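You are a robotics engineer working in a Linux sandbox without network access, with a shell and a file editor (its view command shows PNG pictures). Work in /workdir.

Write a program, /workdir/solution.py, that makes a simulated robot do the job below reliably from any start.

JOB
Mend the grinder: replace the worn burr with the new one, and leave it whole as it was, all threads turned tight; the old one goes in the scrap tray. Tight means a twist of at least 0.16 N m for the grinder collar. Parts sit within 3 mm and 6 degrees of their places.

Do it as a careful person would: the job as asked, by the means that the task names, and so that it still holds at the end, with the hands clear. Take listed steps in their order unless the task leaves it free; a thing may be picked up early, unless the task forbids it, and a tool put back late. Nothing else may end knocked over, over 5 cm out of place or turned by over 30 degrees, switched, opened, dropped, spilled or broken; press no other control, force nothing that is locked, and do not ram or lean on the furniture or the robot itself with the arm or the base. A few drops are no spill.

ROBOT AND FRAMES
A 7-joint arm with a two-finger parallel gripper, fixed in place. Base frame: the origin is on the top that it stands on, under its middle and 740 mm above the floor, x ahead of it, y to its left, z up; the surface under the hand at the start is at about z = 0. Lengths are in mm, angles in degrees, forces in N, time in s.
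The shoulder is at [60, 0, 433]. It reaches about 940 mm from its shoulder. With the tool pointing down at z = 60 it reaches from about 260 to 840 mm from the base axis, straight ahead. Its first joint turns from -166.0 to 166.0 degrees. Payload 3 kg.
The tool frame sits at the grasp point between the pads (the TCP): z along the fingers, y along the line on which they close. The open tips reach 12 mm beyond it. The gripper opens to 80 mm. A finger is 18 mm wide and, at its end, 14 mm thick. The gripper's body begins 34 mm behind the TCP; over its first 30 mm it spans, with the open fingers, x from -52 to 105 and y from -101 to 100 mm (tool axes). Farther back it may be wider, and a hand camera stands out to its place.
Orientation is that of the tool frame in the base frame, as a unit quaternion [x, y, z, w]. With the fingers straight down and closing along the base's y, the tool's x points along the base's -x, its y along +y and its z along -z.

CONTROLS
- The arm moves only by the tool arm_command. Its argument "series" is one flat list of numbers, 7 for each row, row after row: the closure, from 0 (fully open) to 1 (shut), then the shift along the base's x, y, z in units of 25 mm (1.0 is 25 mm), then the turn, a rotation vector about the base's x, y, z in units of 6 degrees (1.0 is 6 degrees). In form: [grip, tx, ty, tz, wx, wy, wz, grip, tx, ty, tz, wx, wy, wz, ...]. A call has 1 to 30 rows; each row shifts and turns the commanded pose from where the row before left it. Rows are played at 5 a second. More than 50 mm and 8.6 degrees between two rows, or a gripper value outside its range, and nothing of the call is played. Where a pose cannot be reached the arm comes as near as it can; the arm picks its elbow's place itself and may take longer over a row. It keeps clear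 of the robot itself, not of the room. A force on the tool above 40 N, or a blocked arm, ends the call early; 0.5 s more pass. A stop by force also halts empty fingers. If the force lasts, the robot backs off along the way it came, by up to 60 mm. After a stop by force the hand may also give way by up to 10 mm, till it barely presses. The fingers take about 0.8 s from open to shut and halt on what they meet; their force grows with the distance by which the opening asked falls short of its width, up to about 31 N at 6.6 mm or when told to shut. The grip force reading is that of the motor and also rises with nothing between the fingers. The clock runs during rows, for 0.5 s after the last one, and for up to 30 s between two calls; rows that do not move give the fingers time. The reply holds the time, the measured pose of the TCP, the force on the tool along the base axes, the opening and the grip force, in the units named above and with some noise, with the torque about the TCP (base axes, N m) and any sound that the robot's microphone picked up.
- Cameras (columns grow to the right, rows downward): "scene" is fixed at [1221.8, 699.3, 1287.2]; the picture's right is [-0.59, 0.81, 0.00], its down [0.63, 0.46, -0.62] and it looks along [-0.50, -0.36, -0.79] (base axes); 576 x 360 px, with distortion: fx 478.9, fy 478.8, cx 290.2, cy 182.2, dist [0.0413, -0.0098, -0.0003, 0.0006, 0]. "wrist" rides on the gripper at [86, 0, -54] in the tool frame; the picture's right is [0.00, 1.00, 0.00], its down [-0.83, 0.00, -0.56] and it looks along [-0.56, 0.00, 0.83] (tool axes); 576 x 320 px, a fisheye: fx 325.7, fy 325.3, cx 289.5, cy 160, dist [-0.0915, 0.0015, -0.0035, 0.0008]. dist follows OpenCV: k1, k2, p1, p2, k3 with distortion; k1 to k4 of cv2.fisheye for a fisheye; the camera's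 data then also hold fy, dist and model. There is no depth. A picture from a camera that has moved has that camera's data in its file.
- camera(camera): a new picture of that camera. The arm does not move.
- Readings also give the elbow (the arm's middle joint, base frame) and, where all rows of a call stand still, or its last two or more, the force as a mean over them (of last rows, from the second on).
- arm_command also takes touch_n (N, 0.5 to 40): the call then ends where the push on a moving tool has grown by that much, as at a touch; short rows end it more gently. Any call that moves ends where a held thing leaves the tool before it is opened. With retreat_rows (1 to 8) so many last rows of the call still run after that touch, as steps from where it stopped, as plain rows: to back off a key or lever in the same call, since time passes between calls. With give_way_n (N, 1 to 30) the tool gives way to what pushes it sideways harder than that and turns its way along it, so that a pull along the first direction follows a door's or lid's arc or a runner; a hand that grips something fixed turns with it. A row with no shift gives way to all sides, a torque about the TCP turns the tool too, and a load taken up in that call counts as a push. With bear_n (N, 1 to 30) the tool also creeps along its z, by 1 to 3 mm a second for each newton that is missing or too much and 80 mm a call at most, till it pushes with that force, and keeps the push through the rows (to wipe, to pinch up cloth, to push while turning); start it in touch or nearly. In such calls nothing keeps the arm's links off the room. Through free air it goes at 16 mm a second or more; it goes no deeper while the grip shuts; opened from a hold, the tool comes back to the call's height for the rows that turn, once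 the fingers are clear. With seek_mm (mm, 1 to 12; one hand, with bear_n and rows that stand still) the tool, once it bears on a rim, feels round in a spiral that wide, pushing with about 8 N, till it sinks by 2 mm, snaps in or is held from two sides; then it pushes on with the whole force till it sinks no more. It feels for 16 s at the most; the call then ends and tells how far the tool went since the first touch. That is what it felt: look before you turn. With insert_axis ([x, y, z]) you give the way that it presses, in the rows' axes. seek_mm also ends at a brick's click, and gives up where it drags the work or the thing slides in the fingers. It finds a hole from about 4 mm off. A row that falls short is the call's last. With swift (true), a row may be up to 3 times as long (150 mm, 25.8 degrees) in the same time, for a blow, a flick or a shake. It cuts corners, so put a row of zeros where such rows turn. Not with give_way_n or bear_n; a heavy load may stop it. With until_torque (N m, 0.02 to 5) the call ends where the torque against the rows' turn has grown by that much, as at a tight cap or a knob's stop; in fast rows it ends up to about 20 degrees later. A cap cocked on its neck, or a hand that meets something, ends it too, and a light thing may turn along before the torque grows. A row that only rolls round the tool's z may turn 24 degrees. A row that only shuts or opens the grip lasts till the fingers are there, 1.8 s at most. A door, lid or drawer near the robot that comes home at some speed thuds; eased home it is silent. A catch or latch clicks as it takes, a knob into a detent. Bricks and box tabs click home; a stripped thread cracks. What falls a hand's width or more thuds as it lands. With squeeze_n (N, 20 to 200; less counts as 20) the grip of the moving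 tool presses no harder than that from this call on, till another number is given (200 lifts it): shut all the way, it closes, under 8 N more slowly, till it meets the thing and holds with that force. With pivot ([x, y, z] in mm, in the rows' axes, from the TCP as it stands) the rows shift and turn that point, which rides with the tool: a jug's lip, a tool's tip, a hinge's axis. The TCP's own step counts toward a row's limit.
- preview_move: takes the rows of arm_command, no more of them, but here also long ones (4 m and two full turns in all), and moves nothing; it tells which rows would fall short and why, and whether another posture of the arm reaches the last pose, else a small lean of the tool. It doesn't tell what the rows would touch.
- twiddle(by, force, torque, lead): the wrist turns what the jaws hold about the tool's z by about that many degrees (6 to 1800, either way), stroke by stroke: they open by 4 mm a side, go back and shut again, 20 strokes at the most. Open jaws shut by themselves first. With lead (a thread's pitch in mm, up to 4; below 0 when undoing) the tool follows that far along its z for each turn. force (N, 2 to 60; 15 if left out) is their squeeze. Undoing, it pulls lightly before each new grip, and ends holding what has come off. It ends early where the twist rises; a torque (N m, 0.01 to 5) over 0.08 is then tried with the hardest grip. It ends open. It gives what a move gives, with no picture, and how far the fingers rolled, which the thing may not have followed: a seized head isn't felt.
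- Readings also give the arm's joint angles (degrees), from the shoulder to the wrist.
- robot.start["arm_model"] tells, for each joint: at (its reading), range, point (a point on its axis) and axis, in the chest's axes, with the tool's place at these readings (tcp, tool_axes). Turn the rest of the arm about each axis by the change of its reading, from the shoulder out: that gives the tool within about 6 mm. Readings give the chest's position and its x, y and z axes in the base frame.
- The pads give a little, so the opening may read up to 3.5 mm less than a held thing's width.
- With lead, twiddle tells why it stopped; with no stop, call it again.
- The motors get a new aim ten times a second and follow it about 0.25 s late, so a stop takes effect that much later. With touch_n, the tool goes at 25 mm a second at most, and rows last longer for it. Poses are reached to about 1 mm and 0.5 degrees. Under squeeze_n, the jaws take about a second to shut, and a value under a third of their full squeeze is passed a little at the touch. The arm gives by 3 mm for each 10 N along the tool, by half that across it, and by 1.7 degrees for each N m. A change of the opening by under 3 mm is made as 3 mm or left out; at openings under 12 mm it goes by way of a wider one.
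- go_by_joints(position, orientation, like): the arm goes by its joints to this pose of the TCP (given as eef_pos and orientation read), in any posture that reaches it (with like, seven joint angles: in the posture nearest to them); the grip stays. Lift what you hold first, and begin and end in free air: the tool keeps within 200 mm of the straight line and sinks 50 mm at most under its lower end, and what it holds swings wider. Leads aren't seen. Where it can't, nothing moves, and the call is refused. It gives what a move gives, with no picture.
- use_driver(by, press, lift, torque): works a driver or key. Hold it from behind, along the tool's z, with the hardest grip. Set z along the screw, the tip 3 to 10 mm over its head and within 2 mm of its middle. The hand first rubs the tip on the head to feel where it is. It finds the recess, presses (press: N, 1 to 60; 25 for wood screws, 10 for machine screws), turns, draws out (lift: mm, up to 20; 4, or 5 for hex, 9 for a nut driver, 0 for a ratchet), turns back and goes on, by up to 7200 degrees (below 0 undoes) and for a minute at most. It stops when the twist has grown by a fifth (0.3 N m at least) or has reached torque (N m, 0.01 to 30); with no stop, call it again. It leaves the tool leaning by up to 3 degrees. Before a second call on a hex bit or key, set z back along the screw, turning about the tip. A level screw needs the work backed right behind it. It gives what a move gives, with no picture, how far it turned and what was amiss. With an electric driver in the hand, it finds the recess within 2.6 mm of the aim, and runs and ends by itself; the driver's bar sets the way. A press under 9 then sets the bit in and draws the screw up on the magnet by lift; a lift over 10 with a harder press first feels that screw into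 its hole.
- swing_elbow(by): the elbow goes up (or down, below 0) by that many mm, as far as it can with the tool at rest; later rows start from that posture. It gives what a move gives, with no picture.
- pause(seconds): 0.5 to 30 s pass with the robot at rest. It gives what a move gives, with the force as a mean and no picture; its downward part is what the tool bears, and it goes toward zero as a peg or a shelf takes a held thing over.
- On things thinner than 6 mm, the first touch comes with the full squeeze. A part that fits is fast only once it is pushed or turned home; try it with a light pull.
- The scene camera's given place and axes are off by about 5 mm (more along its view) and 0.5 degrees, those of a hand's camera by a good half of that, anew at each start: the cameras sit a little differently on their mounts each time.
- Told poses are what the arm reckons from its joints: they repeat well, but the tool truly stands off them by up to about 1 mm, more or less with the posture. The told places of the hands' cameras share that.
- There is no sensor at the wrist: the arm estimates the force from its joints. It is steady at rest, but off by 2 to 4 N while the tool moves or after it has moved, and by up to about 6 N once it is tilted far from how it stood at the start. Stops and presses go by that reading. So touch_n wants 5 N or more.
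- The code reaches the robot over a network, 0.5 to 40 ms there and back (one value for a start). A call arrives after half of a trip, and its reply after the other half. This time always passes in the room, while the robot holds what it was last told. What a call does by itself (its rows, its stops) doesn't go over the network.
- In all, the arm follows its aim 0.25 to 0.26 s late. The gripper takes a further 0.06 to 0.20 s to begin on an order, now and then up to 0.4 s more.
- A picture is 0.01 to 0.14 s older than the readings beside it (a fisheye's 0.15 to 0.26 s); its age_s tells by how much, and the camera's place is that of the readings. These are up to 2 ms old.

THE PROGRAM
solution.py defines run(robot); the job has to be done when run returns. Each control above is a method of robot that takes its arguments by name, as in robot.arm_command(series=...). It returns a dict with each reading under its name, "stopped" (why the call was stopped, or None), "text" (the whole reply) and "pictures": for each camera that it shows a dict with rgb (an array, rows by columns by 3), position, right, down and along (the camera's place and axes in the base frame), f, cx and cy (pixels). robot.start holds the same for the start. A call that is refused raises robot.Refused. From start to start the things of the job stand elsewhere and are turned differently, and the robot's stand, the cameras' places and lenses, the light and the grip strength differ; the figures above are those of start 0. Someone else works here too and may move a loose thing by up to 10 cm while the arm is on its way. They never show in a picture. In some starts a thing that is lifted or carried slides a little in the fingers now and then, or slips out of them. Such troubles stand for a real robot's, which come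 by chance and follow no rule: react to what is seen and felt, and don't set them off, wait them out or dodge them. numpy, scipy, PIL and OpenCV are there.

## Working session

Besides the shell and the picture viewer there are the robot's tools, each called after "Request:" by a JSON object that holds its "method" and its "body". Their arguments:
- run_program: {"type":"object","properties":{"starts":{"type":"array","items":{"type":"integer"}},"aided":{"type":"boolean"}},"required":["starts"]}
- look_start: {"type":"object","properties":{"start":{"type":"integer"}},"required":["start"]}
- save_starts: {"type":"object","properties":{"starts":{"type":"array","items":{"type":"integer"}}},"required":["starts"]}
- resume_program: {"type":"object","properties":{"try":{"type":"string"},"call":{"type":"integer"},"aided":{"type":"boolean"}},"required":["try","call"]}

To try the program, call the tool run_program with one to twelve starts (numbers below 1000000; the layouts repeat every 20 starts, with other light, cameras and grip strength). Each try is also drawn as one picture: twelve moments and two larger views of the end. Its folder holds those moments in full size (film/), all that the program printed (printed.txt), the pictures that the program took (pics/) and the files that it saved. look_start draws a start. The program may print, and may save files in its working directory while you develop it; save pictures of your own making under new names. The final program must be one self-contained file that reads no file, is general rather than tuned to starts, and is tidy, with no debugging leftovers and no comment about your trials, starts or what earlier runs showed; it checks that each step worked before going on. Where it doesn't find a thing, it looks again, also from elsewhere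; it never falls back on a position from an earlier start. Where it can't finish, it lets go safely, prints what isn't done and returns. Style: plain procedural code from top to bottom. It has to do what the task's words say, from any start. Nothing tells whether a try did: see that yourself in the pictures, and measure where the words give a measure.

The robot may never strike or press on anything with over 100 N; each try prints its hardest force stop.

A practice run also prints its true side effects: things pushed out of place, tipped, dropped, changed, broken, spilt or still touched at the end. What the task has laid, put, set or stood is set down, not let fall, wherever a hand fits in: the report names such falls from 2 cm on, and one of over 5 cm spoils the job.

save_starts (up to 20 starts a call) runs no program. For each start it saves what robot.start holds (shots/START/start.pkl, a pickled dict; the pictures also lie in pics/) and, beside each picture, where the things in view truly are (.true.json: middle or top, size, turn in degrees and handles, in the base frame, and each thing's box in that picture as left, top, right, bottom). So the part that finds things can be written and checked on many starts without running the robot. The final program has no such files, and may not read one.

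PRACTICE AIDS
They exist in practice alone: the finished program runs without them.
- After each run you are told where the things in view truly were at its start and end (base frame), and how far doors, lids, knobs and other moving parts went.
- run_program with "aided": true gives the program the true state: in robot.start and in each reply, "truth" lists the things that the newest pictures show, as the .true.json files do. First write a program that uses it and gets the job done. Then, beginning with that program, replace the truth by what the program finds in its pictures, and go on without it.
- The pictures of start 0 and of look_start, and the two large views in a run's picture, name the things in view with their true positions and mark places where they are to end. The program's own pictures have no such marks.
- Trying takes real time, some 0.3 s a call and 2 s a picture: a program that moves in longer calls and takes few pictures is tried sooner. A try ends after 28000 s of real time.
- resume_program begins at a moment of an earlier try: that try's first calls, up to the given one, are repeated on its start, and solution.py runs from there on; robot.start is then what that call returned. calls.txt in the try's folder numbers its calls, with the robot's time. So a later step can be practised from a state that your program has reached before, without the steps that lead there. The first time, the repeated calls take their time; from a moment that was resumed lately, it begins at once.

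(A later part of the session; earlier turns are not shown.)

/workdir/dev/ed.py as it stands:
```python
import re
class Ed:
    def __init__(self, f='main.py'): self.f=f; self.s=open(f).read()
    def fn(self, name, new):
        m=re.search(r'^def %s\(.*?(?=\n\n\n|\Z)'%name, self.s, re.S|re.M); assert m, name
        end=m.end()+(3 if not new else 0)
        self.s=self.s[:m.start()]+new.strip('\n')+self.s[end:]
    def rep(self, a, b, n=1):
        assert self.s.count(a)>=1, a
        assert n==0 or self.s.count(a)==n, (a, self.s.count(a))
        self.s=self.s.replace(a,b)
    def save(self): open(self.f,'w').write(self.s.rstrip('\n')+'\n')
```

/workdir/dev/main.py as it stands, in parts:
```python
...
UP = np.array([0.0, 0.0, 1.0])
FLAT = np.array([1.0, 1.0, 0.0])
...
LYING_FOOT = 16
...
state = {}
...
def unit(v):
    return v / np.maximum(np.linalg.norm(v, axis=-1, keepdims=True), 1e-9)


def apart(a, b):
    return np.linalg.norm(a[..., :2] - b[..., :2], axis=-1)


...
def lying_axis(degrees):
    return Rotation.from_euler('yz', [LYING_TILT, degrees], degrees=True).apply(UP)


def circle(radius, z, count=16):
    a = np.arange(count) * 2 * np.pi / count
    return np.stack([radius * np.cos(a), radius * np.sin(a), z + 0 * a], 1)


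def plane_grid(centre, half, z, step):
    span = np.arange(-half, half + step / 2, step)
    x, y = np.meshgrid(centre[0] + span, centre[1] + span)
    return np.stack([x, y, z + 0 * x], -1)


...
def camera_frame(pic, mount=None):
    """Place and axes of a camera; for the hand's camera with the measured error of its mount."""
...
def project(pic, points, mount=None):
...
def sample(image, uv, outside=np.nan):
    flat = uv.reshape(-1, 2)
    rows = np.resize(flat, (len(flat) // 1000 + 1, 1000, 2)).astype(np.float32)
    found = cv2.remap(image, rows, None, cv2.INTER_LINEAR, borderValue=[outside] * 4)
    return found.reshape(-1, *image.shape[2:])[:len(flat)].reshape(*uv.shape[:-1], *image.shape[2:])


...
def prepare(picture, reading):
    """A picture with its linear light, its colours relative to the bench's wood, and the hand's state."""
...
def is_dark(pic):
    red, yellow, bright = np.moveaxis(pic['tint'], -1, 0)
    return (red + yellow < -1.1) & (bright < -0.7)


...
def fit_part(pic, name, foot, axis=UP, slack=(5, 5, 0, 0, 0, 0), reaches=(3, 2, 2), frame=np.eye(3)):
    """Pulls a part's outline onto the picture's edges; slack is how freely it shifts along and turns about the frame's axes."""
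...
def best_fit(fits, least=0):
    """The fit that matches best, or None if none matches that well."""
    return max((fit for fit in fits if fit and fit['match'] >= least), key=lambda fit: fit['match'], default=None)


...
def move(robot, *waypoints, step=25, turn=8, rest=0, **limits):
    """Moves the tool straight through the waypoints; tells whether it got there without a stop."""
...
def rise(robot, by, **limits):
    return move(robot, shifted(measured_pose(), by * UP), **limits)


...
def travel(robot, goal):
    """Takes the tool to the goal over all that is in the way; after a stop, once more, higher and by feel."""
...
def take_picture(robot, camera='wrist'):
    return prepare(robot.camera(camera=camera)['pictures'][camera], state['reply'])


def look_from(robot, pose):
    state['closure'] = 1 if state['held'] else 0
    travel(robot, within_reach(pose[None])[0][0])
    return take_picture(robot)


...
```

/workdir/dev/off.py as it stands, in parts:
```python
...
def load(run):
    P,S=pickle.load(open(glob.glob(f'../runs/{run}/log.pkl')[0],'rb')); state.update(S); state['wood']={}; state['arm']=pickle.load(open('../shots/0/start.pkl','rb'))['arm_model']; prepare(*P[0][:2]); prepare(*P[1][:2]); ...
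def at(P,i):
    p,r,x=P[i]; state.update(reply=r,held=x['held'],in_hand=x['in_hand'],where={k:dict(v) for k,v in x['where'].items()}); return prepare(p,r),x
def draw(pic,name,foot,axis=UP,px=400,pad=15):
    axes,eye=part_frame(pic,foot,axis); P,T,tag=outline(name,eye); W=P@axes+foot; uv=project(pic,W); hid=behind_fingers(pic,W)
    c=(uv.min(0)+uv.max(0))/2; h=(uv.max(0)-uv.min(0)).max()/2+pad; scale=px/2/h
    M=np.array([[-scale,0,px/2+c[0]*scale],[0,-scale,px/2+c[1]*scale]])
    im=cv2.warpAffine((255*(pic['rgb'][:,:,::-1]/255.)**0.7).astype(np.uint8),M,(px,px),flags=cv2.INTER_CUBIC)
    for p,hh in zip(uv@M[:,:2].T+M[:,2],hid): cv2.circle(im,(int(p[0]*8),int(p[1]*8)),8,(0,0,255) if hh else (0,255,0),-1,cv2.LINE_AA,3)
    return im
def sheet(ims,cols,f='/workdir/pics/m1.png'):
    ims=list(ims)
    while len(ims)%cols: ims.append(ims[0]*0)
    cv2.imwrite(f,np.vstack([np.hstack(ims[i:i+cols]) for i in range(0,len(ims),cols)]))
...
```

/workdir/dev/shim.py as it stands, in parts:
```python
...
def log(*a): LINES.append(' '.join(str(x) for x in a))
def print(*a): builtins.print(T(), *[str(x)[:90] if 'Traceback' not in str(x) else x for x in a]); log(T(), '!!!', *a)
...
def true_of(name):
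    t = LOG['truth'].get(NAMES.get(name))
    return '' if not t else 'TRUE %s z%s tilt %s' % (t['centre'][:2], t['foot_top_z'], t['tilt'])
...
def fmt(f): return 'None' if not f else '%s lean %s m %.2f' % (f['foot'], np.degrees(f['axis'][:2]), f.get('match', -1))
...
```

```bash
cd /workdir/runs && for s in 0 1 11; do echo "== $s"; sed -n '/staged drop/,$p' 026_start$s/log.txt | grep -v "straighten\|see hopper None" | cut -c1-190 | head -44; done
```

```text
== 0
[66 102s] staged drop towards 69.98335781320792 from radial
[70 108s] !!! the hopper slipped out of the fingers; trying again
[76 116s] pic 15 see hopper [463.9 -24.   16. ] lean [17.  50.1] m 0.71 TRUE [478.0, 10.0] z[-41.0, 111.0] tilt 68
[82 137s] pic 16 see hopper [464.3 -26.9  17.8] lean [16.6 50.3] m 0.85 TRUE [478.0, 10.0] z[-41.0, 111.0] tilt 68
[85 140s] pic 17 see hopper [464.8 -27.1  17.7] lean [16.6 50.3] m 0.85 TRUE [478.0, 10.0] z[-41.0, 111.0] tilt 68
[89 149s] grip hopper [ 464.6  -27.8   22.7 -108.2   32.     0. ] err [ 0.8  0.6  0.6  0.1 -0.3 -0.2] op 30.8 j [-24.  42.  15. 134.  85.  22.  11.]
    [93 159s] arm_command [450.1, -120.4, 275.6] op 0.0 F [0.0, -2.7, -2.6] ['heard: thud', 'stopped in row 4: the held thing left the tool; the commanded pose is now the measured one']
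[93 161s] !!! the hopper slipped out of the fingers; trying again
[98 168s] pic 18 see hopper [497.6 -51.3  16. ] lean [33.6 40.9] m 0.77 TRUE [522.0, -22.0] z[-42.0, 112.0] tilt 68
[102 182s] pic 19 see hopper [495.6 -53.   17.7] lean [33.8 40.9] m 0.80 TRUE [522.0, -22.0] z[-42.0, 112.0] tilt 68
[105 186s] pic 20 see hopper [495.3 -53.   17.5] lean [33.8 40.9] m 0.83 TRUE [522.0, -22.0] z[-42.0, 112.0] tilt 68
[109 193s] grip hopper [ 494.8  -53.7   22.4 -129.6   32.    -0. ] err [-0.4  0.5  0.7  0.3 -0.   0.3] op 30.2 j [-11.  42.   1. 131. 108.  28.  12.]
    [112 195s] arm_command [494.2, -53.3, 63.9] op 0.0 F [3.2, -2.2, -2.3] ['stopped in row 1: the held thing left the tool; the commanded pose is now the measured one']
[112 197s] !!! the hopper slipped out of the fingers; trying again
[122 226s] pic 22 see hopper [516.8 -59.1  16. ] lean [43.2 30.6] m 0.75 TRUE [549.0, -38.0] z[-28.0, 97.0] tilt 68
[126 236s] pic 23 see hopper [516.5 -60.5  18.1] lean [43.4 30.5] m 0.82 TRUE [549.0, -38.0] z[-28.0, 97.0] tilt 68
[129 238s] pic 24 see hopper [516.7 -60.6  17.8] lean [43.4 30.6] m 0.83 TRUE [549.0, -38.0] z[-28.0, 97.0] tilt 68
[133 246s] grip hopper [516.5 -60.7  23.1  35.2 -25.    0. ] err [-0.4 -0.4  0.4  0.4  0.1 -0.4] op 31.0 j [   8.   44.  -13.  128.  118.   26. -151.]
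    [136 248s] arm_command [515.4, -60.7, 249.2] op 0.0 F [0.7, -0.9, -1.1] ['heard: thud', 'stopped in row 10: the held thing left the tool; the commanded pose is now the measured one']
[136 252s] !!! the hopper slipped out of the fingers; trying again
[162 320s] pic 31 see hopper [630.5 -89.6  16. ] lean [42.1 32.1] m 0.60 TRUE [639.0, 10.0] z[3.0, 91.0] tilt 180
[193 422s] pic 38 see hopper [631.7 -90.5  12.2] lean [42.6 32.6] m 0.70 TRUE [638.0, 10.0] z[3.0, 91.0] tilt 180
    [213 487s] arm_command [666.3, -101.1, 276.5] op 79.6 F [1.5, -0.9, -1.3] ['stopped in row 30: the force on the tool passed its limit at 40 N (the readings are from after the stop); the 
[213 500s]    stop {'step': 25} [ -3.2   2.5   4.3 -18.3  -0.4  -0.2]
[227 541s] pic 45 see hopper [631.8 -91.6  11.7] lean [42.7 32.4] m 0.70 TRUE [638.0, 10.0] z[3.0, 91.0] tilt 180
    [231 555s] arm_command [622.2, -101.2, 161.4] op 57.6 F [2.2, -2.2, 0.2] ['stopped in row 8: the force on the tool passed its limit at 43 N (the readings are from after the stop); the co
[231 557s]    stop {'rest': 1, 'step': 25} [  4.5   1.1 117.6   1.    2.2   1. ]
[237 572s] !!! the fingers did not close on the hopper; trying again
[273 692s] pic 53 see hopper [636.4 -69.9  15.8] lean [49.  24.6] m 0.69 TRUE [674.0, 31.0] z[3.0, 91.0] tilt 180
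[308 810s] pic 61 see hopper [632.4 -60.5  13.5] lean [49.1 24.5] m 0.68 TRUE [674.0, 31.0] z[3.0, 91.0] tilt 180
[342 934s] pic 69 see hopper [635.  -60.5   4.8] lean [49.  24.6] m 0.70 TRUE [674.0, 31.0] z[3.0, 91.0] tilt 180
    [343 934s] arm_command [680.4, 53.4, 102.6] op 23.6 F [0.1, -1.2, -3.0] ['stopped in row 26: the force on the tool passed its limit at 44 N (the readings are from after the stop); the co
[343 944s]    stop {'step': 25} [-21.4  30.2  49.2  -8.9  -4.2  -1.7]
[345 949s]    stop {'touch_n': 12} [ 3.7 21.7 48.6 -4.8 -2.1 -1.3]
[346 951s] !!! the hand did not get through; trying again
    [348 952s] arm_command [710.3, 39.2, 105.5] op 80.0 F [-0.1, -1.3, -2.0] ['stopped in row 5: the force on the tool passed its limit at 40 N (the readings are from after the stop); the co
[348 954s]    stop {'step': 25} [ 6.5  6.  20.6 -1.2 -0.2 -0.4]
[381 1059s] pic 77 see hopper [619.5 -81.6   2.3] lean [49.1 26.9] m 0.72 TRUE [683.0, -58.0] z[3.0, 91.0] tilt 180
[413 1178s] pic 85 see hopper [ 619.8 -100.1    3.5] lean [49.2 26.9] m 0.71 TRUE [687.0, -80.0] z[3.0, 91.0] tilt 180
[445 1287s] pic 93 see hopper [ 620.7 -116.     4.3] lean [49.2 27.5] m 0.72 TRUE [694.0, -102.0] z[3.0, 91.0] tilt 180
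[477 1402s] pic 101 see hopper [ 623.7 -132.2    4.1] lean [49.2 27.5] m 0.69 TRUE [699.0, -118.0] z[3.0, 91.0] tilt 180
[477 1402s] !!! the hopper was not seen clearly; trying again
[506 1505s] pic 108 see hopper [ 640.  -151.9    0.9] lean [43.2 34.7] m 0.62 TRUE [708.0, -140.0] z[3.0, 91.0] tilt 180
[530 1575s] pic 112 see hopper [ 629.1 -129.3    2.5] lean [52.6 21.6] m 0.63 TRUE [723.0, -95.0] z[3.0, 91.0] tilt 180
== 1
[68 110s] staged drop towards -207.81996310442648 from radial
[72 116s] !!! the hopper slipped out of the fingers; trying again
[115 240s] pic 23 see hopper [264.4 250.3  16. ] lean [ 37.8 -37. ] m 0.59 TRUE [311.0, 621.0] z[-41.0, 110.0] tilt 68
[131 294s] pic 26 see hopper [258.1 243.5  39.7] lean [ 39.5 -39.2] m 0.61 TRUE [311.0, 621.0] z[-41.0, 110.0] tilt 68
[173 439s] pic 35 see hopper [248.1 241.1  27.8] lean [ 38.1 -37.2] m 0.63 TRUE [311.0, 621.0] z[-41.0, 110.0] tilt 68
[189 494s] pic 38 see hopper [245.5 230.   37.4] lean [ 39.8 -38.7] m 0.62 TRUE [311.0, 621.0] z[-41.0, 110.0] tilt 68
[189 494s] !!! the hopper was not seen clearly; trying again
[239 649s] pic 47 see hopper [245.6 237.3  26.9] lean [ 38.1 -37.3] m 0.65 TRUE [311.0, 621.0] z[-41.0, 110.0] tilt 68
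[255 689s] pic 50 see hopper [241.6 226.8  38.8] lean [ 39.9 -38.7] m 0.63 TRUE [311.0, 621.0] z[-41.0, 110.0] tilt 68
[304 835s] pic 59 see hopper [244.1 236.9  27.6] lean [ 38.2 -37.2] m 0.63 TRUE [311.0, 621.0] z[-41.0, 110.0] tilt 68
[320 876s] pic 62 see hopper [242.2 227.2  38.7] lean [ 39.8 -38.7] m 0.61 TRUE [311.0, 621.0] z[-41.0, 110.0] tilt 68
[320 876s] !!! the hopper was not seen clearly; trying again
[364 1028s] pic 71 see hopper [227.8 220.6  28.8] lean [ 38.1 -37.2] m 0.62 TRUE [311.0, 621.0] z[-41.0, 110.0] tilt 68
[381 1070s] pic 74 see hopper [224.3 208.8  36.2] lean [ 39.2 -39.3] m 0.60 TRUE [311.0, 621.0] z[-41.0, 110.0] tilt 68
[402 1117s] pic 77 see hopper [224.6 206.4  36.8] lean [ 40.7 -38. ] m 0.62 TRUE [311.0, 621.0] z[-41.0, 110.0] tilt 68
[416 1162s] pic 80 see hopper [225.5 207.4  36.6] lean [ 40.4 -38.4] m 0.63 TRUE [311.0, 621.0] z[-41.0, 110.0] tilt 68
[430 1191s] !!! the fingers did not close on the hopper; trying again
[450 1245s] pic 83 see hopper [224.6 206.7  37.3] lean [ 40.4 -38.4] m 0.64 TRUE [311.0, 621.0] z[-41.0, 110.0] tilt 68
[464 1289s] pic 86 see hopper [224.7 207.8  37.6] lean [ 39.7 -39.2] m 0.60 TRUE [311.0, 621.0] z[-41.0, 110.0] tilt 68
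[473 1310s] !!! the fingers did not close on the hopper; trying again
[487 1347s] pic 89 see hopper [224.6 207.5  37.2] lean [ 40.1 -38.7] m 0.61 TRUE [311.0, 621.0] z[-41.0, 110.0] tilt 68
[512 1426s] pic 94 see hopper [227.3 209.5  28.1] lean [ 39.6 -39. ] m 0.62 TRUE [311.0, 621.0] z[-41.0, 110.0] tilt 68
[520 1452s] !!! the fingers did not close on the hopper; trying again
[537 1496s] pic 97 see hopper [227.5 207.3  26.9] lean [ 39.7 -39.2] m 0.62 TRUE [311.0, 621.0] z[-41.0, 110.0] tilt 68
[559 1544s] pic 100 see hopper [228.6 208.7  27. ] lean [ 39.4 -39.4] m 0.62 TRUE [311.0, 621.0] z[-41.0, 110.0] tilt 68
[573 1572s] !!! the fingers did not close on the hopper; trying again
[593 1626s] pic 103 see hopper [228.3 205.9  21. ] lean [ 39.8 -39.1] m 0.64 TRUE [311.0, 621.0] z[-41.0, 110.0] tilt 68
[607 1670s] pic 106 see hopper [229.2 205.2  16.1] lean [ 39.9 -39. ] m 0.63 TRUE [311.0, 621.0] z[-41.0, 110.0] tilt 68
[615 1689s] !!! the fingers did not close on the hopper; trying again
[616 1690s] !!! Giving up the fingers did not close on the hopper
[617 1694s] !!! real 1345 s, cpu 628
== 11
[71 111s] staged drop towards 67.2360789344792 from radial
[75 117s] !!! the hopper slipped out of the fingers; trying again
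[86 136s] pic 16 see hopper [437.4  18.3  16. ] lean [22.3 48. ] m 0.76 TRUE [455.0, 52.0] z[-41.0, 110.0] tilt 68
[91 154s] pic 17 see hopper [436.8  16.5  17.6] lean [22.1 48.2] m 0.79 TRUE [455.0, 52.0] z[-41.0, 110.0] tilt 68
[94 158s] pic 18 see hopper [437.1  16.1  17.5] lean [22.4 48.1] m 0.78 TRUE [455.0, 52.0] z[-41.0, 110.0] tilt 68
[98 166s] grip hopper [ 436.7   15.4   22.5 -115.    32.     0. ] err [-0.4 -0.8 -0.2  0.2 -0.1 -0. ] op 30.7 j [  3.  39.  -5. 139. 110.  34.   5.]
    [106 186s] arm_command [409.5, -118.5, 143.6] op 0.0 F [0.3, 1.3, -0.2] ['heard: thud', 'stopped in row 7: the held thing left the tool; the commanded pose is now the measured one']
[106 188s] !!! the hopper slipped out of the fingers; trying again
[115 205s] pic 20 see hopper [384.4  15.1  16. ] lean [-7.7 52.4] m 0.82 TRUE [380.0, 51.0] z[-40.0, 109.0] tilt 68
    [119 219s] go_by_joints [387.9, -23.6, 78.9] op 79.5 F [0.9, 1.9, -1.1] ['the forearm leant on something, up to 30 N', 'stopped: the arm was blocked (forearm on something outside); the c
    [120 220s] arm_command [390.9, -23.5, 82.8] op 79.5 F [1.2, 0.6, -0.9] ['the forearm leant on something, up to 12 N']
[121 221s] pic 21 see hopper [385.4  12.5  18.4] lean [-7.8 52.4] m 0.81 TRUE [380.0, 51.0] z[-40.0, 109.0] tilt 68
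    [122 221s] arm_command [390.4, -25.0, 83.8] op 79.5 F [1.3, 0.3, -0.4] ['the forearm leant on something, up to 25 N']
    [123 223s] go_by_joints [391.1, -23.7, 84.8] op 79.5 F [1.7, 0.6, -1.7] ['the forearm leant on something, up to 47 N', 'stopped: the arm was blocked (forearm on something outside); the c
[125 226s] pic 22 see hopper [384.6  12.   18.1] lean [-7.6 52.5] m 0.79 TRUE [380.0, 51.0] z[-40.0, 109.0] tilt 68
    [127 229s] go_by_joints [386.5, -5.1, 108.8] op 57.6 F [0.9, 1.8, 0.2] ['the forearm leant on something, up to 27 N', 'stopped: the arm was blocked (forearm on something outside); the co
    [128 230s] arm_command [386.9, -6.1, 106.7] op 57.6 F [0.0, 2.0, 0.3] ['the forearm leant on something, up to 44 N', 'stopped in row 2: the arm was blocked (forearm on something outside)
[128 232s]    stop {'rest': 1, 'step': 25} [-0.3 -0.5 56.4  0.2 -0.1 -0. ]
    [131 237s] go_by_joints [387.2, -5.1, 111.2] op 57.6 F [0.4, 0.9, -0.5] ['the forearm leant on something, up to 15 N', 'stopped: the arm was blocked (forearm on something outside); the c
    [132 238s] arm_command [387.6, -7.3, 109.3] op 57.6 F [-0.2, 1.7, -0.3] ['the forearm leant on something, up to 54 N', 'stopped in row 1: the arm was blocked (forearm on something outsid
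[132 239s]    stop {'rest': 1, 'touch_n': 12} [ 0.4 -1.7 59.   0.  -0.4  0.3]
    [133 239s] arm_command [390.9, -33.6, 151.9] op 57.6 F [0.9, 2.1, -0.1] ['the forearm leant on something, up to 33 N']
[133 241s] !!! the hand did not get through; trying again
    [136 250s] arm_command [389.4, -24.4, 214.1] op 79.5 F [0.5, 1.5, -0.3] ['the forearm leant on something, up to 17 N', 'stopped in row 12: the arm was blocked; the commanded pose is now 
[136 253s]    stop {'step': 25} [  0.4  -6.   77.4 -26.9   8.3   0.2]
    [137 253s] arm_command [385.6, -35.5, 253.1] op 79.5 F [-0.1, 1.2, -1.6] ['the forearm leant on something, up to 34 N', 'stopped in row 7: the arm was blocked; the commanded pose is now 
[137 256s]    stop {'step': 8} [ 0.6  2.6 -8.9  0.1  0.1  0.1]
    [138 256s] arm_command [385.4, -32.8, 213.1] op 79.5 F [1.0, 1.4, -1.1] ['the forearm leant on something, up to 31 N', 'stopped in row 4: the arm was blocked (forearm on something outsid
[138 260s]    stop {'touch_n': 12} [ -3.6 -14.4  76.4 -20.4   6.5   0.2]
[139 262s] !!! the hand did not get through; trying again
    [145 274s] go_by_joints [413.0, -31.8, 123.0] op 79.5 F [0.8, 0.8, 0.1] ['the forearm leant on something, up to 71 N', 'stopped: the arm was blocked (forearm on something outside); the c
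    [146 278s] go_by_joints [398.3, -27.3, 97.6] op 79.5 F [0.7, 2.1, -0.7] ['the forearm leant on something, up to 37 N', 'stopped: the arm was blocked; the commanded pose is now the measur
    [147 280s] go_by_joints [394.7, -27.9, 91.5] op 79.5 F [1.0, 1.4, -0.3] ['the forearm leant on something, up to 41 N', 'stopped: the arm was blocked (forearm on something outside); the c
[149 283s] pic 23 see hopper [384.5  12.   17.6] lean [-7.6 52.5] m 0.79 TRUE [380.0, 51.0] z[-40.0, 109.0] tilt 68
    [151 285s] go_by_joints [389.9, -26.4, 84.1] op 79.5 F [1.1, 0.8, -0.1] ['the forearm leant on something, up to 33 N', 'stopped: the arm was blocked (forearm on something outside); the c
[153 288s] pic 24 see hopper [384.5  11.9  17.8] lean [-7.6 52.5] m 0.78 TRUE [380.0, 51.0] z[-40.0, 109.0] tilt 68
    [155 291s] go_by_joints [387.1, -4.6, 110.4] op 57.6 F [1.4, 0.9, -0.3] ['the forearm leant on something, up to 27 N']
    [156 292s] arm_command [387.1, -6.9, 108.7] op 57.6 F [1.0, 1.5, -0.5] ['the forearm leant on something, up to 61 N', 'stopped in row 2: the arm was blocked (forearm on something outside
[156 294s]    stop {'rest': 1, 'step': 25} [ 0.1 -1.2 58.8  0.1 -0.2 -0.2]
    [159 299s] go_by_joints [388.2, -4.7, 109.9] op 57.6 F [1.3, 1.4, 0.2] ['the forearm leant on something, up to 55 N', 'stopped: the arm was blocked (forearm on something outside); the co
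    [160 301s] arm_command [388.3, -5.0, 87.1] op 57.6 F [0.6, 1.3, 0.2] ['the forearm leant on something, up to 65 N', 'stopped in row 2: the arm was blocked; the commanded pose is now the 
[160 304s]    stop {'rest': 1, 'touch_n': 12} [ 1.3  0.7 37.2  0.4 -0.2  0.1]
[161 305s] !!! the hand did not get through; trying again
[166 319s] pic 25 see hopper [384.2  12.7  18.6] lean [-7.8 52.5] m 0.84 TRUE [380.0, 51.0] z[-40.0, 109.0] tilt 68
```

```bash
cd /workdir/runs && grep -H "slipped" 0[0-2][0-9]_start*/printed.txt | grep -v "^026" | sed 's/.printed.txt//' | cut -c1-90 | awk '{k=$1; sub(/:.*/,"",k); if(c[k]++<2) print}' | tail -40; ls | sed 's/_start.*//' | sort | uniq -c | tail -14 | tr '\n' ' '; python3 -c "
import pickle;m=pickle.load(open('/workdir/shots/0/start.pkl','rb'))['arm_model'];print(m['range'])"
```

```text
021_start0:[49 84s] the hopper slipped out of the fingers; trying again
021_start14:[169 321s] the ring slipped out of the fingers; trying again
021_start14:[236 511s] the hopper slipped out of the fingers; trying again
021_start38:[98 205s] the collar slipped out of the fingers; trying again
022_start0:[46 84s] the hopper slipped out of the fingers; trying again
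022_start19:[210 415s] the collar slipped out of the fingers; trying again
025_start22:[126 238s] the collar slipped out of the fingers; trying again
025_start24:[129 234s] the collar slipped out of the fingers; trying again
025_start24:[205 351s] the new burr slipped out of the fingers; trying again
025_start26:[324 603s] the lid slipped out of the fingers; trying again
025_start30:[165 291s] the worn burr slipped out of the fingers; trying again
      1 013       1 014       1 015       4 016       4 017       1 018      12 019       1 020       6 021      12 022       1 023       1 024      12 025       8 026 [[-164.0, 164.0], [-99.0, 99.0], [-164.0, 164.0], [6.0, 174.0], [-164.0, 164.0], [-33.0, 179.0], [-209.0, 119.0]]
```

View /workdir/runs/026_start11/film.png

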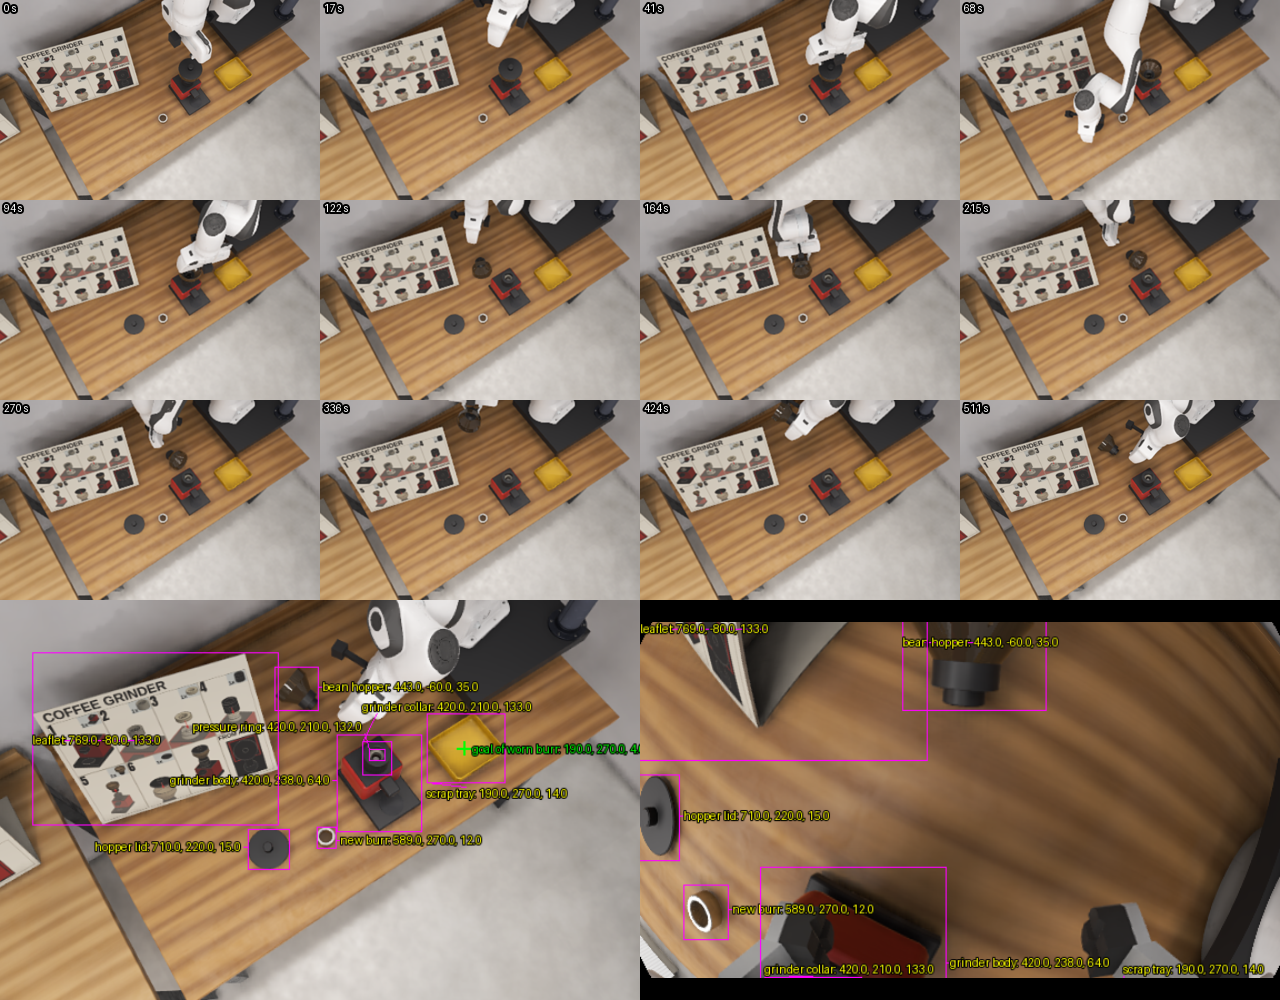

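```bash
cd /workdir/runs && for r in 021_start0 021_start14 022_start0; do echo == $r; grep -B3 -A3 "hopper slipped" $r/log.txt | cut -c1-200 | head -9; done; cd ../dev; cat > t29.py <<'E'
from off import *
P=load('026_start1')
ims=[]
for i in range(15,23):
    pic,x=at(P,i)
    im=pic['rgb'][:,:,::-1].copy()
    uv=project(pic,np.array([311,621,35.]))
    cv2.circle(im,tuple(int(v) for v in uv),40,(0,255,0),1)
    ims.append(im)
sheet(ims,2)
E
python3 t29.py
```

```text
== 021_start0
[42 72s] pic 14 see hopper [471.2 161.2 143. ] lean [0. 0.] m 0.78 TRUE [471.0, 161.0] z[143.0, 231.0] tilt 0
[45 78s] grip hopper [430.2 179.2 224.   66.3   0.    0. ] err [ 0.4  0.2  0.3 -0.3 -0.   0.3] op 2.4 j [ 61.   2. -35. 154.   3.  25. -42.]
    [49 81s] arm_command [664.3, 200.5, 156.1] op 0.0 F [1.0, -1.3, -1.2] ['heard: thud', 'stopped in row 12: the held thing left the tool; the commanded pose is now the measured one']
[49 84s] !!! the hopper slipped out of the fingers; trying again
[52 88s] pic 15 see hopper None TRUE [626.0, 96.0] z[-41.0, 110.0] tilt 68
[54 94s] pic 16 see hopper None TRUE [626.0, 96.0] z[-41.0, 110.0] tilt 68
[56 98s] pic 17 see hopper None TRUE [626.0, 96.0] z[-41.0, 110.0] tilt 68
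== 021_start14
[230 500s] pic 46 see hopper [730.9 241.3   0. ] lean [0. 0.] m 0.86 TRUE [730.0, 240.0] z[0.0, 88.0] tilt 0
[233 506s] grip hopper [696.7 270.2  81.   49.8   0.    0. ] err [ 0.2  0.2 -0.1  0.1  0.2 -0.4] op 2.8 j [ 21.  55.   3.  88.  -4.  37. -24.]
    [236 509s] arm_command [548.2, 263.4, 183.0] op 0.0 F [-0.9, 0.2, 0.2] ['stopped in row 7: the held thing left the tool; the commanded pose is now the measured one']
[236 511s] !!! the hopper slipped out of the fingers; trying again
[239 516s] pic 47 see collar [420.2 210.9 109. ] lean [0. 0.] m 0.79 TRUE [420.0, 210.0] z[109.0, 156.0] tilt 0
[241 520s] pic 48 see hopper [629.7 245.5   0. ] lean [0. 0.] m 0.76 TRUE [629.0, 245.0] z[0.0, 88.0] tilt 0
[243 523s] pic 49 see hopper [629.7 246.1   0. ] lean [0. 0.] m 0.85 TRUE [629.0, 245.0] z[0.0, 88.0] tilt 0
== 022_start0
[40 70s] pic 14 see hopper [470.1 160.8 143. ] lean [0. 0.] m 0.79 TRUE [470.0, 160.0] z[143.0, 231.0] tilt 0
[43 76s] grip hopper [429.1 178.8 224.   66.4   0.    0. ] err [ 0.2  0.4 -0.3 -0.4  0.   0. ] op 3.0 j [ 15.   1.  11. 154.  -1.  24. -40.]
    [46 79s] arm_command [464.5, 30.4, 231.6] op 0.0 F [0.5, -2.1, -1.9] ['heard: thud', 'stopped in row 19: the held thing left the tool; the commanded pose is now the measured one']
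[46 84s] !!! the hopper slipped out of the fingers; trying again
[49 88s] pic 15 see hopper None TRUE [456.0, -19.0] z[-40.0, 109.0] tilt 68
[51 91s] pic 16 see hopper None TRUE [456.0, -19.0] z[-40.0, 109.0] tilt 68
[53 95s] pic 17 see hopper None TRUE [456.0, -19.0] z[-40.0, 109.0] tilt 68
```

View /workdir/pics/m1.png

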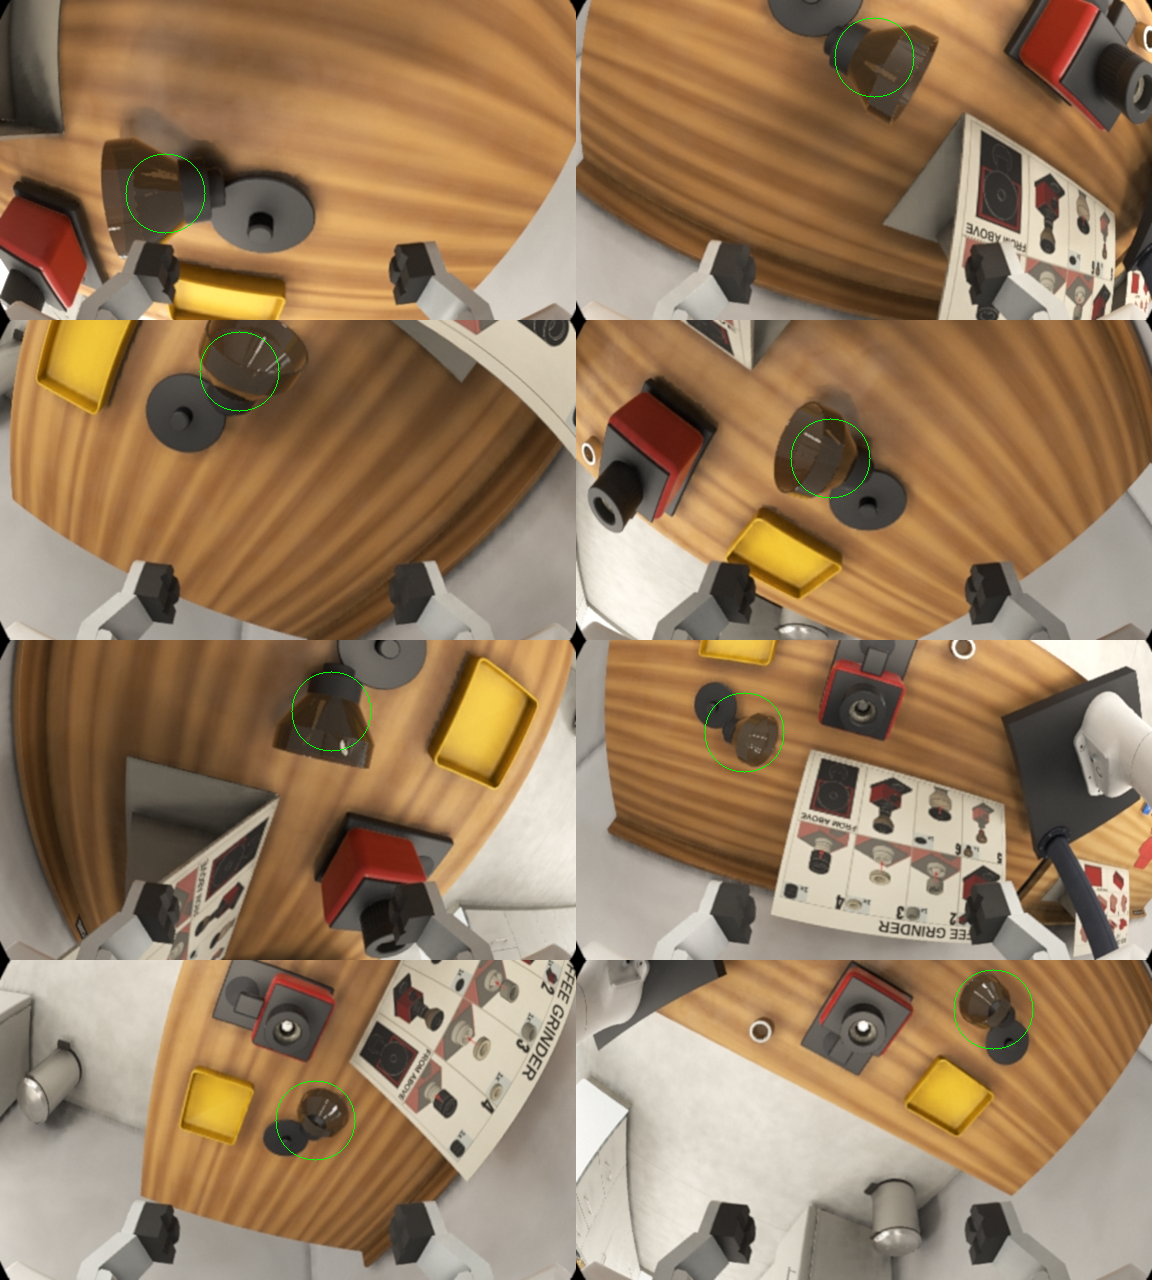

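```bash
cd /workdir/dev && sed -n 70,74p ../runs/026_start8/calls.txt | cut -c1-150; cat > exp1.py <<'E'


def _run(robot):
    P, S = pickle.load(open('/workdir/runs/%s/log.pkl' % RUN, 'rb'))
    state.update(S); state.update(reply=robot.start, held=None, failed=[], closure=0, wood={})
    prepare(*P[0][:2]); prepare(*P[1][:2])
    state['where'] = {k: dict(v) for k, v in P[15][2]['where'].items()}
    place = state['where']['hopper']
    place.update(foot=np.array(FOOT), axis=lying_axis(HEAD))
    pic = look_from(robot, np.array([*(place['foot'] + 60 * place['axis'])[:2], 170, YAW, 0, 0]))
    fit = fit_part(pic, 'hopper', place['foot'], place['axis'], (6, 6, 0, 0, 0, 10), (14, 10, 6, 4, 3, 2))
    print('fit', fmt(fit), true_of('hopper'))
    place.update(fit)
    ahead = unit(place['axis'] * FLAT)
    path = [np.array([*(place['foot'] * FLAT + x * ahead + z * UP), YAW, 0, 0]) for x, z in [(92, 130), (92, 90), (75, 90), (50, 99), (15, 103), (-25, 99)]]
    state['closure'] = 1 - OPEN / 80
    travel(robot, path[0])
    for p in path[1:]:
        ok = move(robot, p, step=4, touch_n=7)
        take_picture(robot); print(ok, state['reply']['contact_force'], true_of('hopper'))
    rise(robot, 60)
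    take_picture(robot); print(true_of('hopper'))
E
(cat main.py shim.py; echo "RUN='026_start8'; FOOT=(791,183.4,17.7); HEAD=131.5; YAW=131.5; OPEN=0"; cat exp1.py) > ../solution.py
```

```text
70 110.9 s arm_command
71 112.0 s arm_command
72 113.3 s arm_command
73 116.6 s arm_command
74 117.5 s go_by_joints
```

Request:
{"method": "resume_program", "body": {"try": "026_start8", "call": 76, "aided": true}}

```text
start 8: the program ran to its end; ended at 138 s after 18 calls; force stops 0; side effects: none; picture: runs/027_start8/film.png
truly, at the start (base frame, mm): new burr middle [347.0, 76.0, 12.0], turned -59.0 degrees; bean hopper middle [480.0, 90.0, 187.0], turned 0.0 degrees; hopper lid middle [480.0, 90.0, 239.0], turned 0.0 degrees; grinder collar middle [480.0, 90.0, 133.0], turned 0.0 degrees; scrap tray top [710.0, 30.0, 4.0], turned 0.0 degrees; grinder body middle [480.0, 62.0, 64.0], turned 0.0 degrees
truly, at the end (base frame, mm): new burr middle [347.0, 76.0, 12.0], turned -59.0 degrees; pressure ring middle [480.0, 90.0, 132.0], turned 0.0 degrees; bean hopper middle [799.0, 177.0, 44.0], turned -3.0 degrees; hopper lid middle [590.0, 300.0, 15.0], turned 3.0 degrees; grinder collar middle [480.0, 90.0, 133.0], turned 0.0 degrees; scrap tray top [710.0, 30.0, 4.0], turned 0.0 degrees; scrap tray middle [710.0, 30.0, 14.0], turned 0.0 degrees; grinder body middle [480.0, 62.0, 64.0], turned 0.0 degrees
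[4 122s] fit [790.8 184.1  17.7] lean [-35.2  39.5] m 0.67 TRUE [764.0, 213.0] z[-42.0, 111.0] tilt 68
[8 128s] True [-0.6, -2.8, -0.3] TRUE [764.0, 213.0] z[-42.0, 111.0] tilt 68
[10 130s] True [-0.5, -2.6, 0.4] TRUE [764.0, 213.0] z[-42.0, 111.0] tilt 68
[12 132s] True [-0.5, -3.2, -0.3] TRUE [771.0, 208.0] z[-41.0, 116.0] tilt 54
[14 134s] True [-1.3, -2.2, 1.4] TRUE [781.0, 197.0] z[-29.0, 117.0] tilt 34
[16 137s] True [0.7, -2.7, -1.4] TRUE [799.0, 177.0] z[0.0, 88.0] tilt 0
[18 138s] TRUE [799.0, 177.0] z[0.0, 88.0] tilt 0
[18 138s] real 14 s, cpu 1
```

```bash
cd /workdir/dev && cat > t30.py <<'E'
from off import *
np.set_printoptions(precision=2)
ims=[]
for r,i in (('026_start1',15),('026_start1',19),('026_start1',22),('026_start0',15),('026_start3',15),('026_start5',17),('026_start8',16),('026_start11',16),('022_start0',17),('026_start5',15)):
    P=load(r); pic,x=at(P,i); t=x['truth']['bean hopper']; c=np.array([*t['centre'][:2],38.])
    v=sample(pic['tint'],project(pic,c+np.vstack([circle(q,0,12) for q in (8,16,24)])))
    print(r,i,'red',np.nanpercentile(v[:,0],[15,50,85]),'yel',np.nanpercentile(v[:,1],[15,50,85]),'bright',np.nanpercentile(v[:,2],[15,50,85]))
    red,yellow,bright=np.moveaxis(pic['tint'],-1,0)
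    m=(red+yellow>-1.15)&(red+yellow<0.1)&(red<0.25)&(bright<-0.8)
    im=pic['rgb'][:,:,::-1].copy(); im[m]=im[m]//2+[0,110,0]
    ims.append(cv2.resize(im,None,fx=.75,fy=.75,interpolation=cv2.INTER_AREA))
sheet(ims,3)
E
python3 t30.py
```

```text
026_start1 15 red [-0.48 -0.33 -0.04] yel [-0.76 -0.61 -0.06] bright [-2.23 -1.77 -1.61]
026_start1 19 red [-0.41 -0.36 -0.07] yel [-0.66 -0.59 -0.08] bright [-1.51 -1.26 -1.12]
026_start1 22 red [-0.5  -0.37 -0.33] yel [-0.85 -0.68 -0.62] bright [-1.96 -1.5  -1.29]
026_start0 15 red [-0.58 -0.35 -0.14] yel [-0.94 -0.63 -0.3 ] bright [-1.83 -1.34 -1.16]
026_start3 15 red [-0.52 -0.33 -0.12] yel [-0.82 -0.53 -0.11] bright [-1.73 -1.32 -1.23]
026_start5 17 red [-0.48 -0.25 -0.18] yel [-0.73 -0.34 -0.27] bright [-1.43 -1.37 -1.15]
026_start8 16 red [-0.53 -0.42 -0.19] yel [-0.86 -0.7  -0.26] bright [-1.24 -1.06 -0.85]
026_start11 16 red [-0.51 -0.31 -0.15] yel [-0.86 -0.58 -0.31] bright [-2.21 -1.85 -1.66]
022_start0 17 red [-0.54 -0.32 -0.05] yel [-0.82 -0.49 -0.02] bright [-1.17 -0.95  0.42]
026_start5 15 red [-0.58 -0.35 -0.15] yel [-0.77 -0.46 -0.11] bright [-1.04 -0.97  0.53]
```

View /workdir/pics/m1.png

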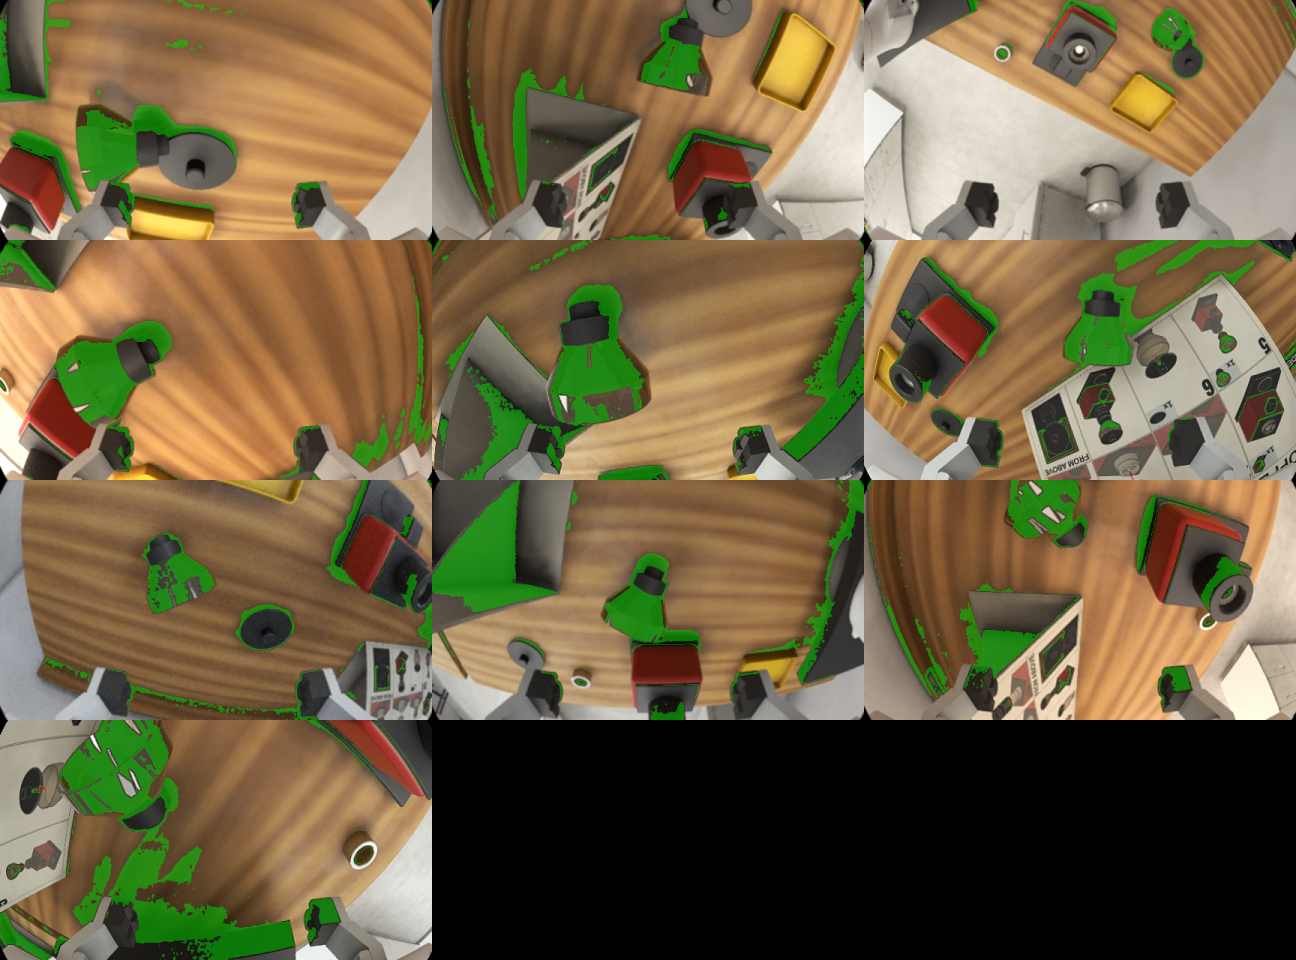

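```bash
cd /workdir/dev && cat > e28.py <<'E'
from ed import Ed
e=Ed()
e.rep("LYING_FOOT = 16","LYING_FOOT = 17.7")
e.rep('''def behind_fingers(''','''def is_smoky(pic):
    red, yellow, bright = np.moveaxis(pic['tint'], -1, 0)
    return (np.abs(red + yellow + 0.55) < 0.6) & (red < 0.25) & (bright < -0.7)


def behind_fingers(''')
e.fn('find_lying','''
def find_lying(pic, near, half):
    """The hopper on its side, or None. It is tried wherever a black neck and a smoky bowl stand out from the bench."""
    feet = plane_grid(near, half, LYING_FOOT, 3)
    black, smoky = (sample(np.float32(mask), project(pic, feet + z * UP), 0) for mask, z in ((is_dark(pic), 8), (is_smoky(pic), 24)))
    axes, scores = [lying_axis(degrees) for degrees in range(0, 360, 12)], []
    for axis in axes:
        along, across = np.moveaxis(plane_grid((0, 0), 111, 0, 3) @ unit(np.array([axis * FLAT, np.cross(UP, axis)])).T, -1, 0)
        neck = (np.abs(along - 10) < 14) & (np.abs(across) < 15)
        bowl = np.hypot(along - 58, across) < 28
        around = (along > 25) & (np.abs(np.hypot(along - 55, across) - 54) < 4)
        scores.append(cv2.filter2D(black, -1, neck / neck.sum()) * cv2.filter2D(smoky, -1, bowl / bowl.sum())
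                      * (1 - 0.7 * cv2.filter2D(black + smoky, -1, around / around.sum())))
    scores = np.array(scores)
    peaks = (scores == ndimage.maximum_filter(scores, (3, 5, 5))) & (scores > 0.15)
    return best_fit([fit_part(pic, 'hopper', feet[row, column], axes[i], (6, 6, 1, 1, 1, 10), (14, 10, 6, 4, 3, 2))
                     for i, row, column in np.argwhere(peaks)[np.argsort(-scores[peaks])][:30]], 0.58)
''')
e.save()
E
python3 e28.py && cat > t31.py <<'E'
from off import *
from multiprocessing import Pool
import main
bf=main.best_fit
def job(a):
    r,i=a
    P=load(r); pic,x=at(P,i); t=x['truth'].get('bean hopper')
    near=x['where']['hopper']['foot']*FLAT
    main.best_fit=lambda f,l=0: bf(f,0)
    f=find_lying(pic,near,300)
    if not t: return r,i,'absent',f and f['match'],None,None
    c=np.array([*t['centre'][:2],38.]); uv=project(pic,c); inside=20<uv[0]<556 and 20<uv[1]<300
    err=f and float(apart(f['foot']+f['axis']*43.5,c))
    return r,i,('lying' if abs(t['tilt']-68)<3 else 'tilt%d'%t['tilt'])+('' if inside else '-edge'),f and f['match'],err,int(np.linalg.norm(camera_frame(pic)[0]-c))
jobs=[]
for r in ('026_start0','026_start1','026_start3','026_start5','026_start8','026_start11','026_start7','026_start13','022_start0','021_start0'):
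    P=pickle.load(open(f'../runs/{r}/log.pkl','rb'))[0]
    jobs+=[(r,i) for i in range(15,min(len(P),32)) if not P[i][2]['held'] and P[i][0]['model']=='fisheye']
t=time.time()
with Pool(8) as p: R=p.map(job,jobs)
print(time.time()-t)
good=[x for x in R if x[2].startswith('lying') and x[4] is not None and x[4]<6]
print('good',len(good),np.round(sorted(x[3] for x in good),2).tolist())
for x in R:
    if x[2].startswith('lying') and x not in good: print('miss',x[:3],x[3] and round(x[3],2),x[4] and round(x[4]),x[5])
print('false',[(x[0][4:],x[1],x[2],round(x[3],2)) for x in R if not x[2].startswith('lying') and x[3] and x[3]>0.52])
E
nproc; OMP_NUM_THREADS=1 python3 t31.py
```

```text
2
65.74720025062561
good 45 [0.36, 0.37, 0.39, 0.4, 0.41, 0.46, 0.49, 0.52, 0.55, 0.57, 0.67, 0.68, 0.69, 0.71, 0.71, 0.73, 0.74, 0.74, 0.75, 0.76, 0.76, 0.76, 0.77, 0.77, 0.78, 0.78, 0.78, 0.78, 0.79, 0.79, 0.79, 0.79, 0.79, 0.8, 0.8, 0.8, 0.8, 0.82, 0.82, 0.82, 0.83, 0.84, 0.84, 0.85, 0.85]
miss ('026_start0', 15, 'lying') 0.35 147 232
miss ('026_start0', 23, 'lying') 0.48 80 185
miss ('026_start0', 24, 'lying') 0.41 17 187
miss ('026_start1', 18, 'lying') 0.33 11 328
miss ('026_start1', 21, 'lying') 0.44 391 608
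miss ('026_start1', 22, 'lying') 0.38 199 557
miss ('026_start1', 23, 'lying-edge') 0.39 199 515
miss ('026_start1', 24, 'lying-edge') 0.26 548 455
miss ('026_start1', 25, 'lying') 0.4 83 542
miss ('026_start1', 26, 'lying') 0.4 292 539
miss ('026_start1', 27, 'lying-edge') 0.26 566 467
miss ('026_start1', 28, 'lying') 0.4 189 556
miss ('026_start1', 29, 'lying') 0.35 291 553
miss ('026_start1', 30, 'lying') 0.22 285 468
miss ('026_start1', 31, 'lying-edge') 0.35 303 436
miss ('026_start3', 15, 'lying') 0.47 325 205
miss ('026_start3', 16, 'lying') 0.43 8 177
miss ('026_start5', 18, 'lying') 0.36 25 195
miss ('026_start5', 19, 'lying') 0.36 27 193
miss ('026_start8', 15, 'lying') 0.35 12 200
miss ('026_start11', 15, 'lying') 0.43 161 224
miss ('026_start11', 25, 'lying') 0.36 35 180
miss ('026_start11', 26, 'lying') 0.36 319 179
miss ('026_start11', 30, 'lying') 0.4 159 178
miss ('022_start0', 18, 'lying') 0.38 62 321
miss ('022_start0', 20, 'lying-edge') 0.36 136 505
miss ('022_start0', 21, 'lying-edge') 0.6 13 524
miss ('021_start0', 18, 'lying') 0.43 176 331
miss ('021_start0', 20, 'lying-edge') 0.39 184 513
miss ('021_start0', 22, 'lying') 0.49 141 574
miss ('021_start0', 23, 'lying-edge') 0.32 122 507
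false [('start0', 26, 'tilt180', np.float64(0.65)), ('start7', 20, 'tilt0', np.float64(0.55)), ('start7', 23, 'tilt0', np.float64(0.54)), ('start13', 17, 'tilt0-edge', np.float64(0.52)), ('start13', 22, 'tilt0', np.float64(0.52)), ('start13', 26, 'tilt0', np.float64(0.53))]
```

```bash
cd /workdir/dev && cat > t32.py <<'E'
from off import *
ims=[]
for r,i in (('026_start0',15),('026_start0',23),('026_start1',18),('026_start3',15),('026_start3',16),('026_start5',18),('026_start8',15),('026_start11',15),('022_start0',18),('021_start0',18),('026_start1',21),('026_start1',22)):
    P=load(r); pic,x=at(P,i); t=x['truth']['bean hopper']; c=np.array([*t['centre'][:2],38.])
    fs=[fit_part(pic,'hopper',c*FLAT+LYING_FOOT*UP-40*unit(lying_axis(h)*FLAT),lying_axis(h),(2,2,1,1,1,4),(5,3,2)) for h in range(0,360,6)]
    f=best_fit(fs); im=draw(pic,'hopper',f['foot'],f['axis'],320,25); cv2.putText(im,'%.2f'%f['match'],(5,20),0,.6,(255,255,0),2); ims.append(im)
sheet(ims,4)
E
python3 t32.py
```

```text
(no output)
```

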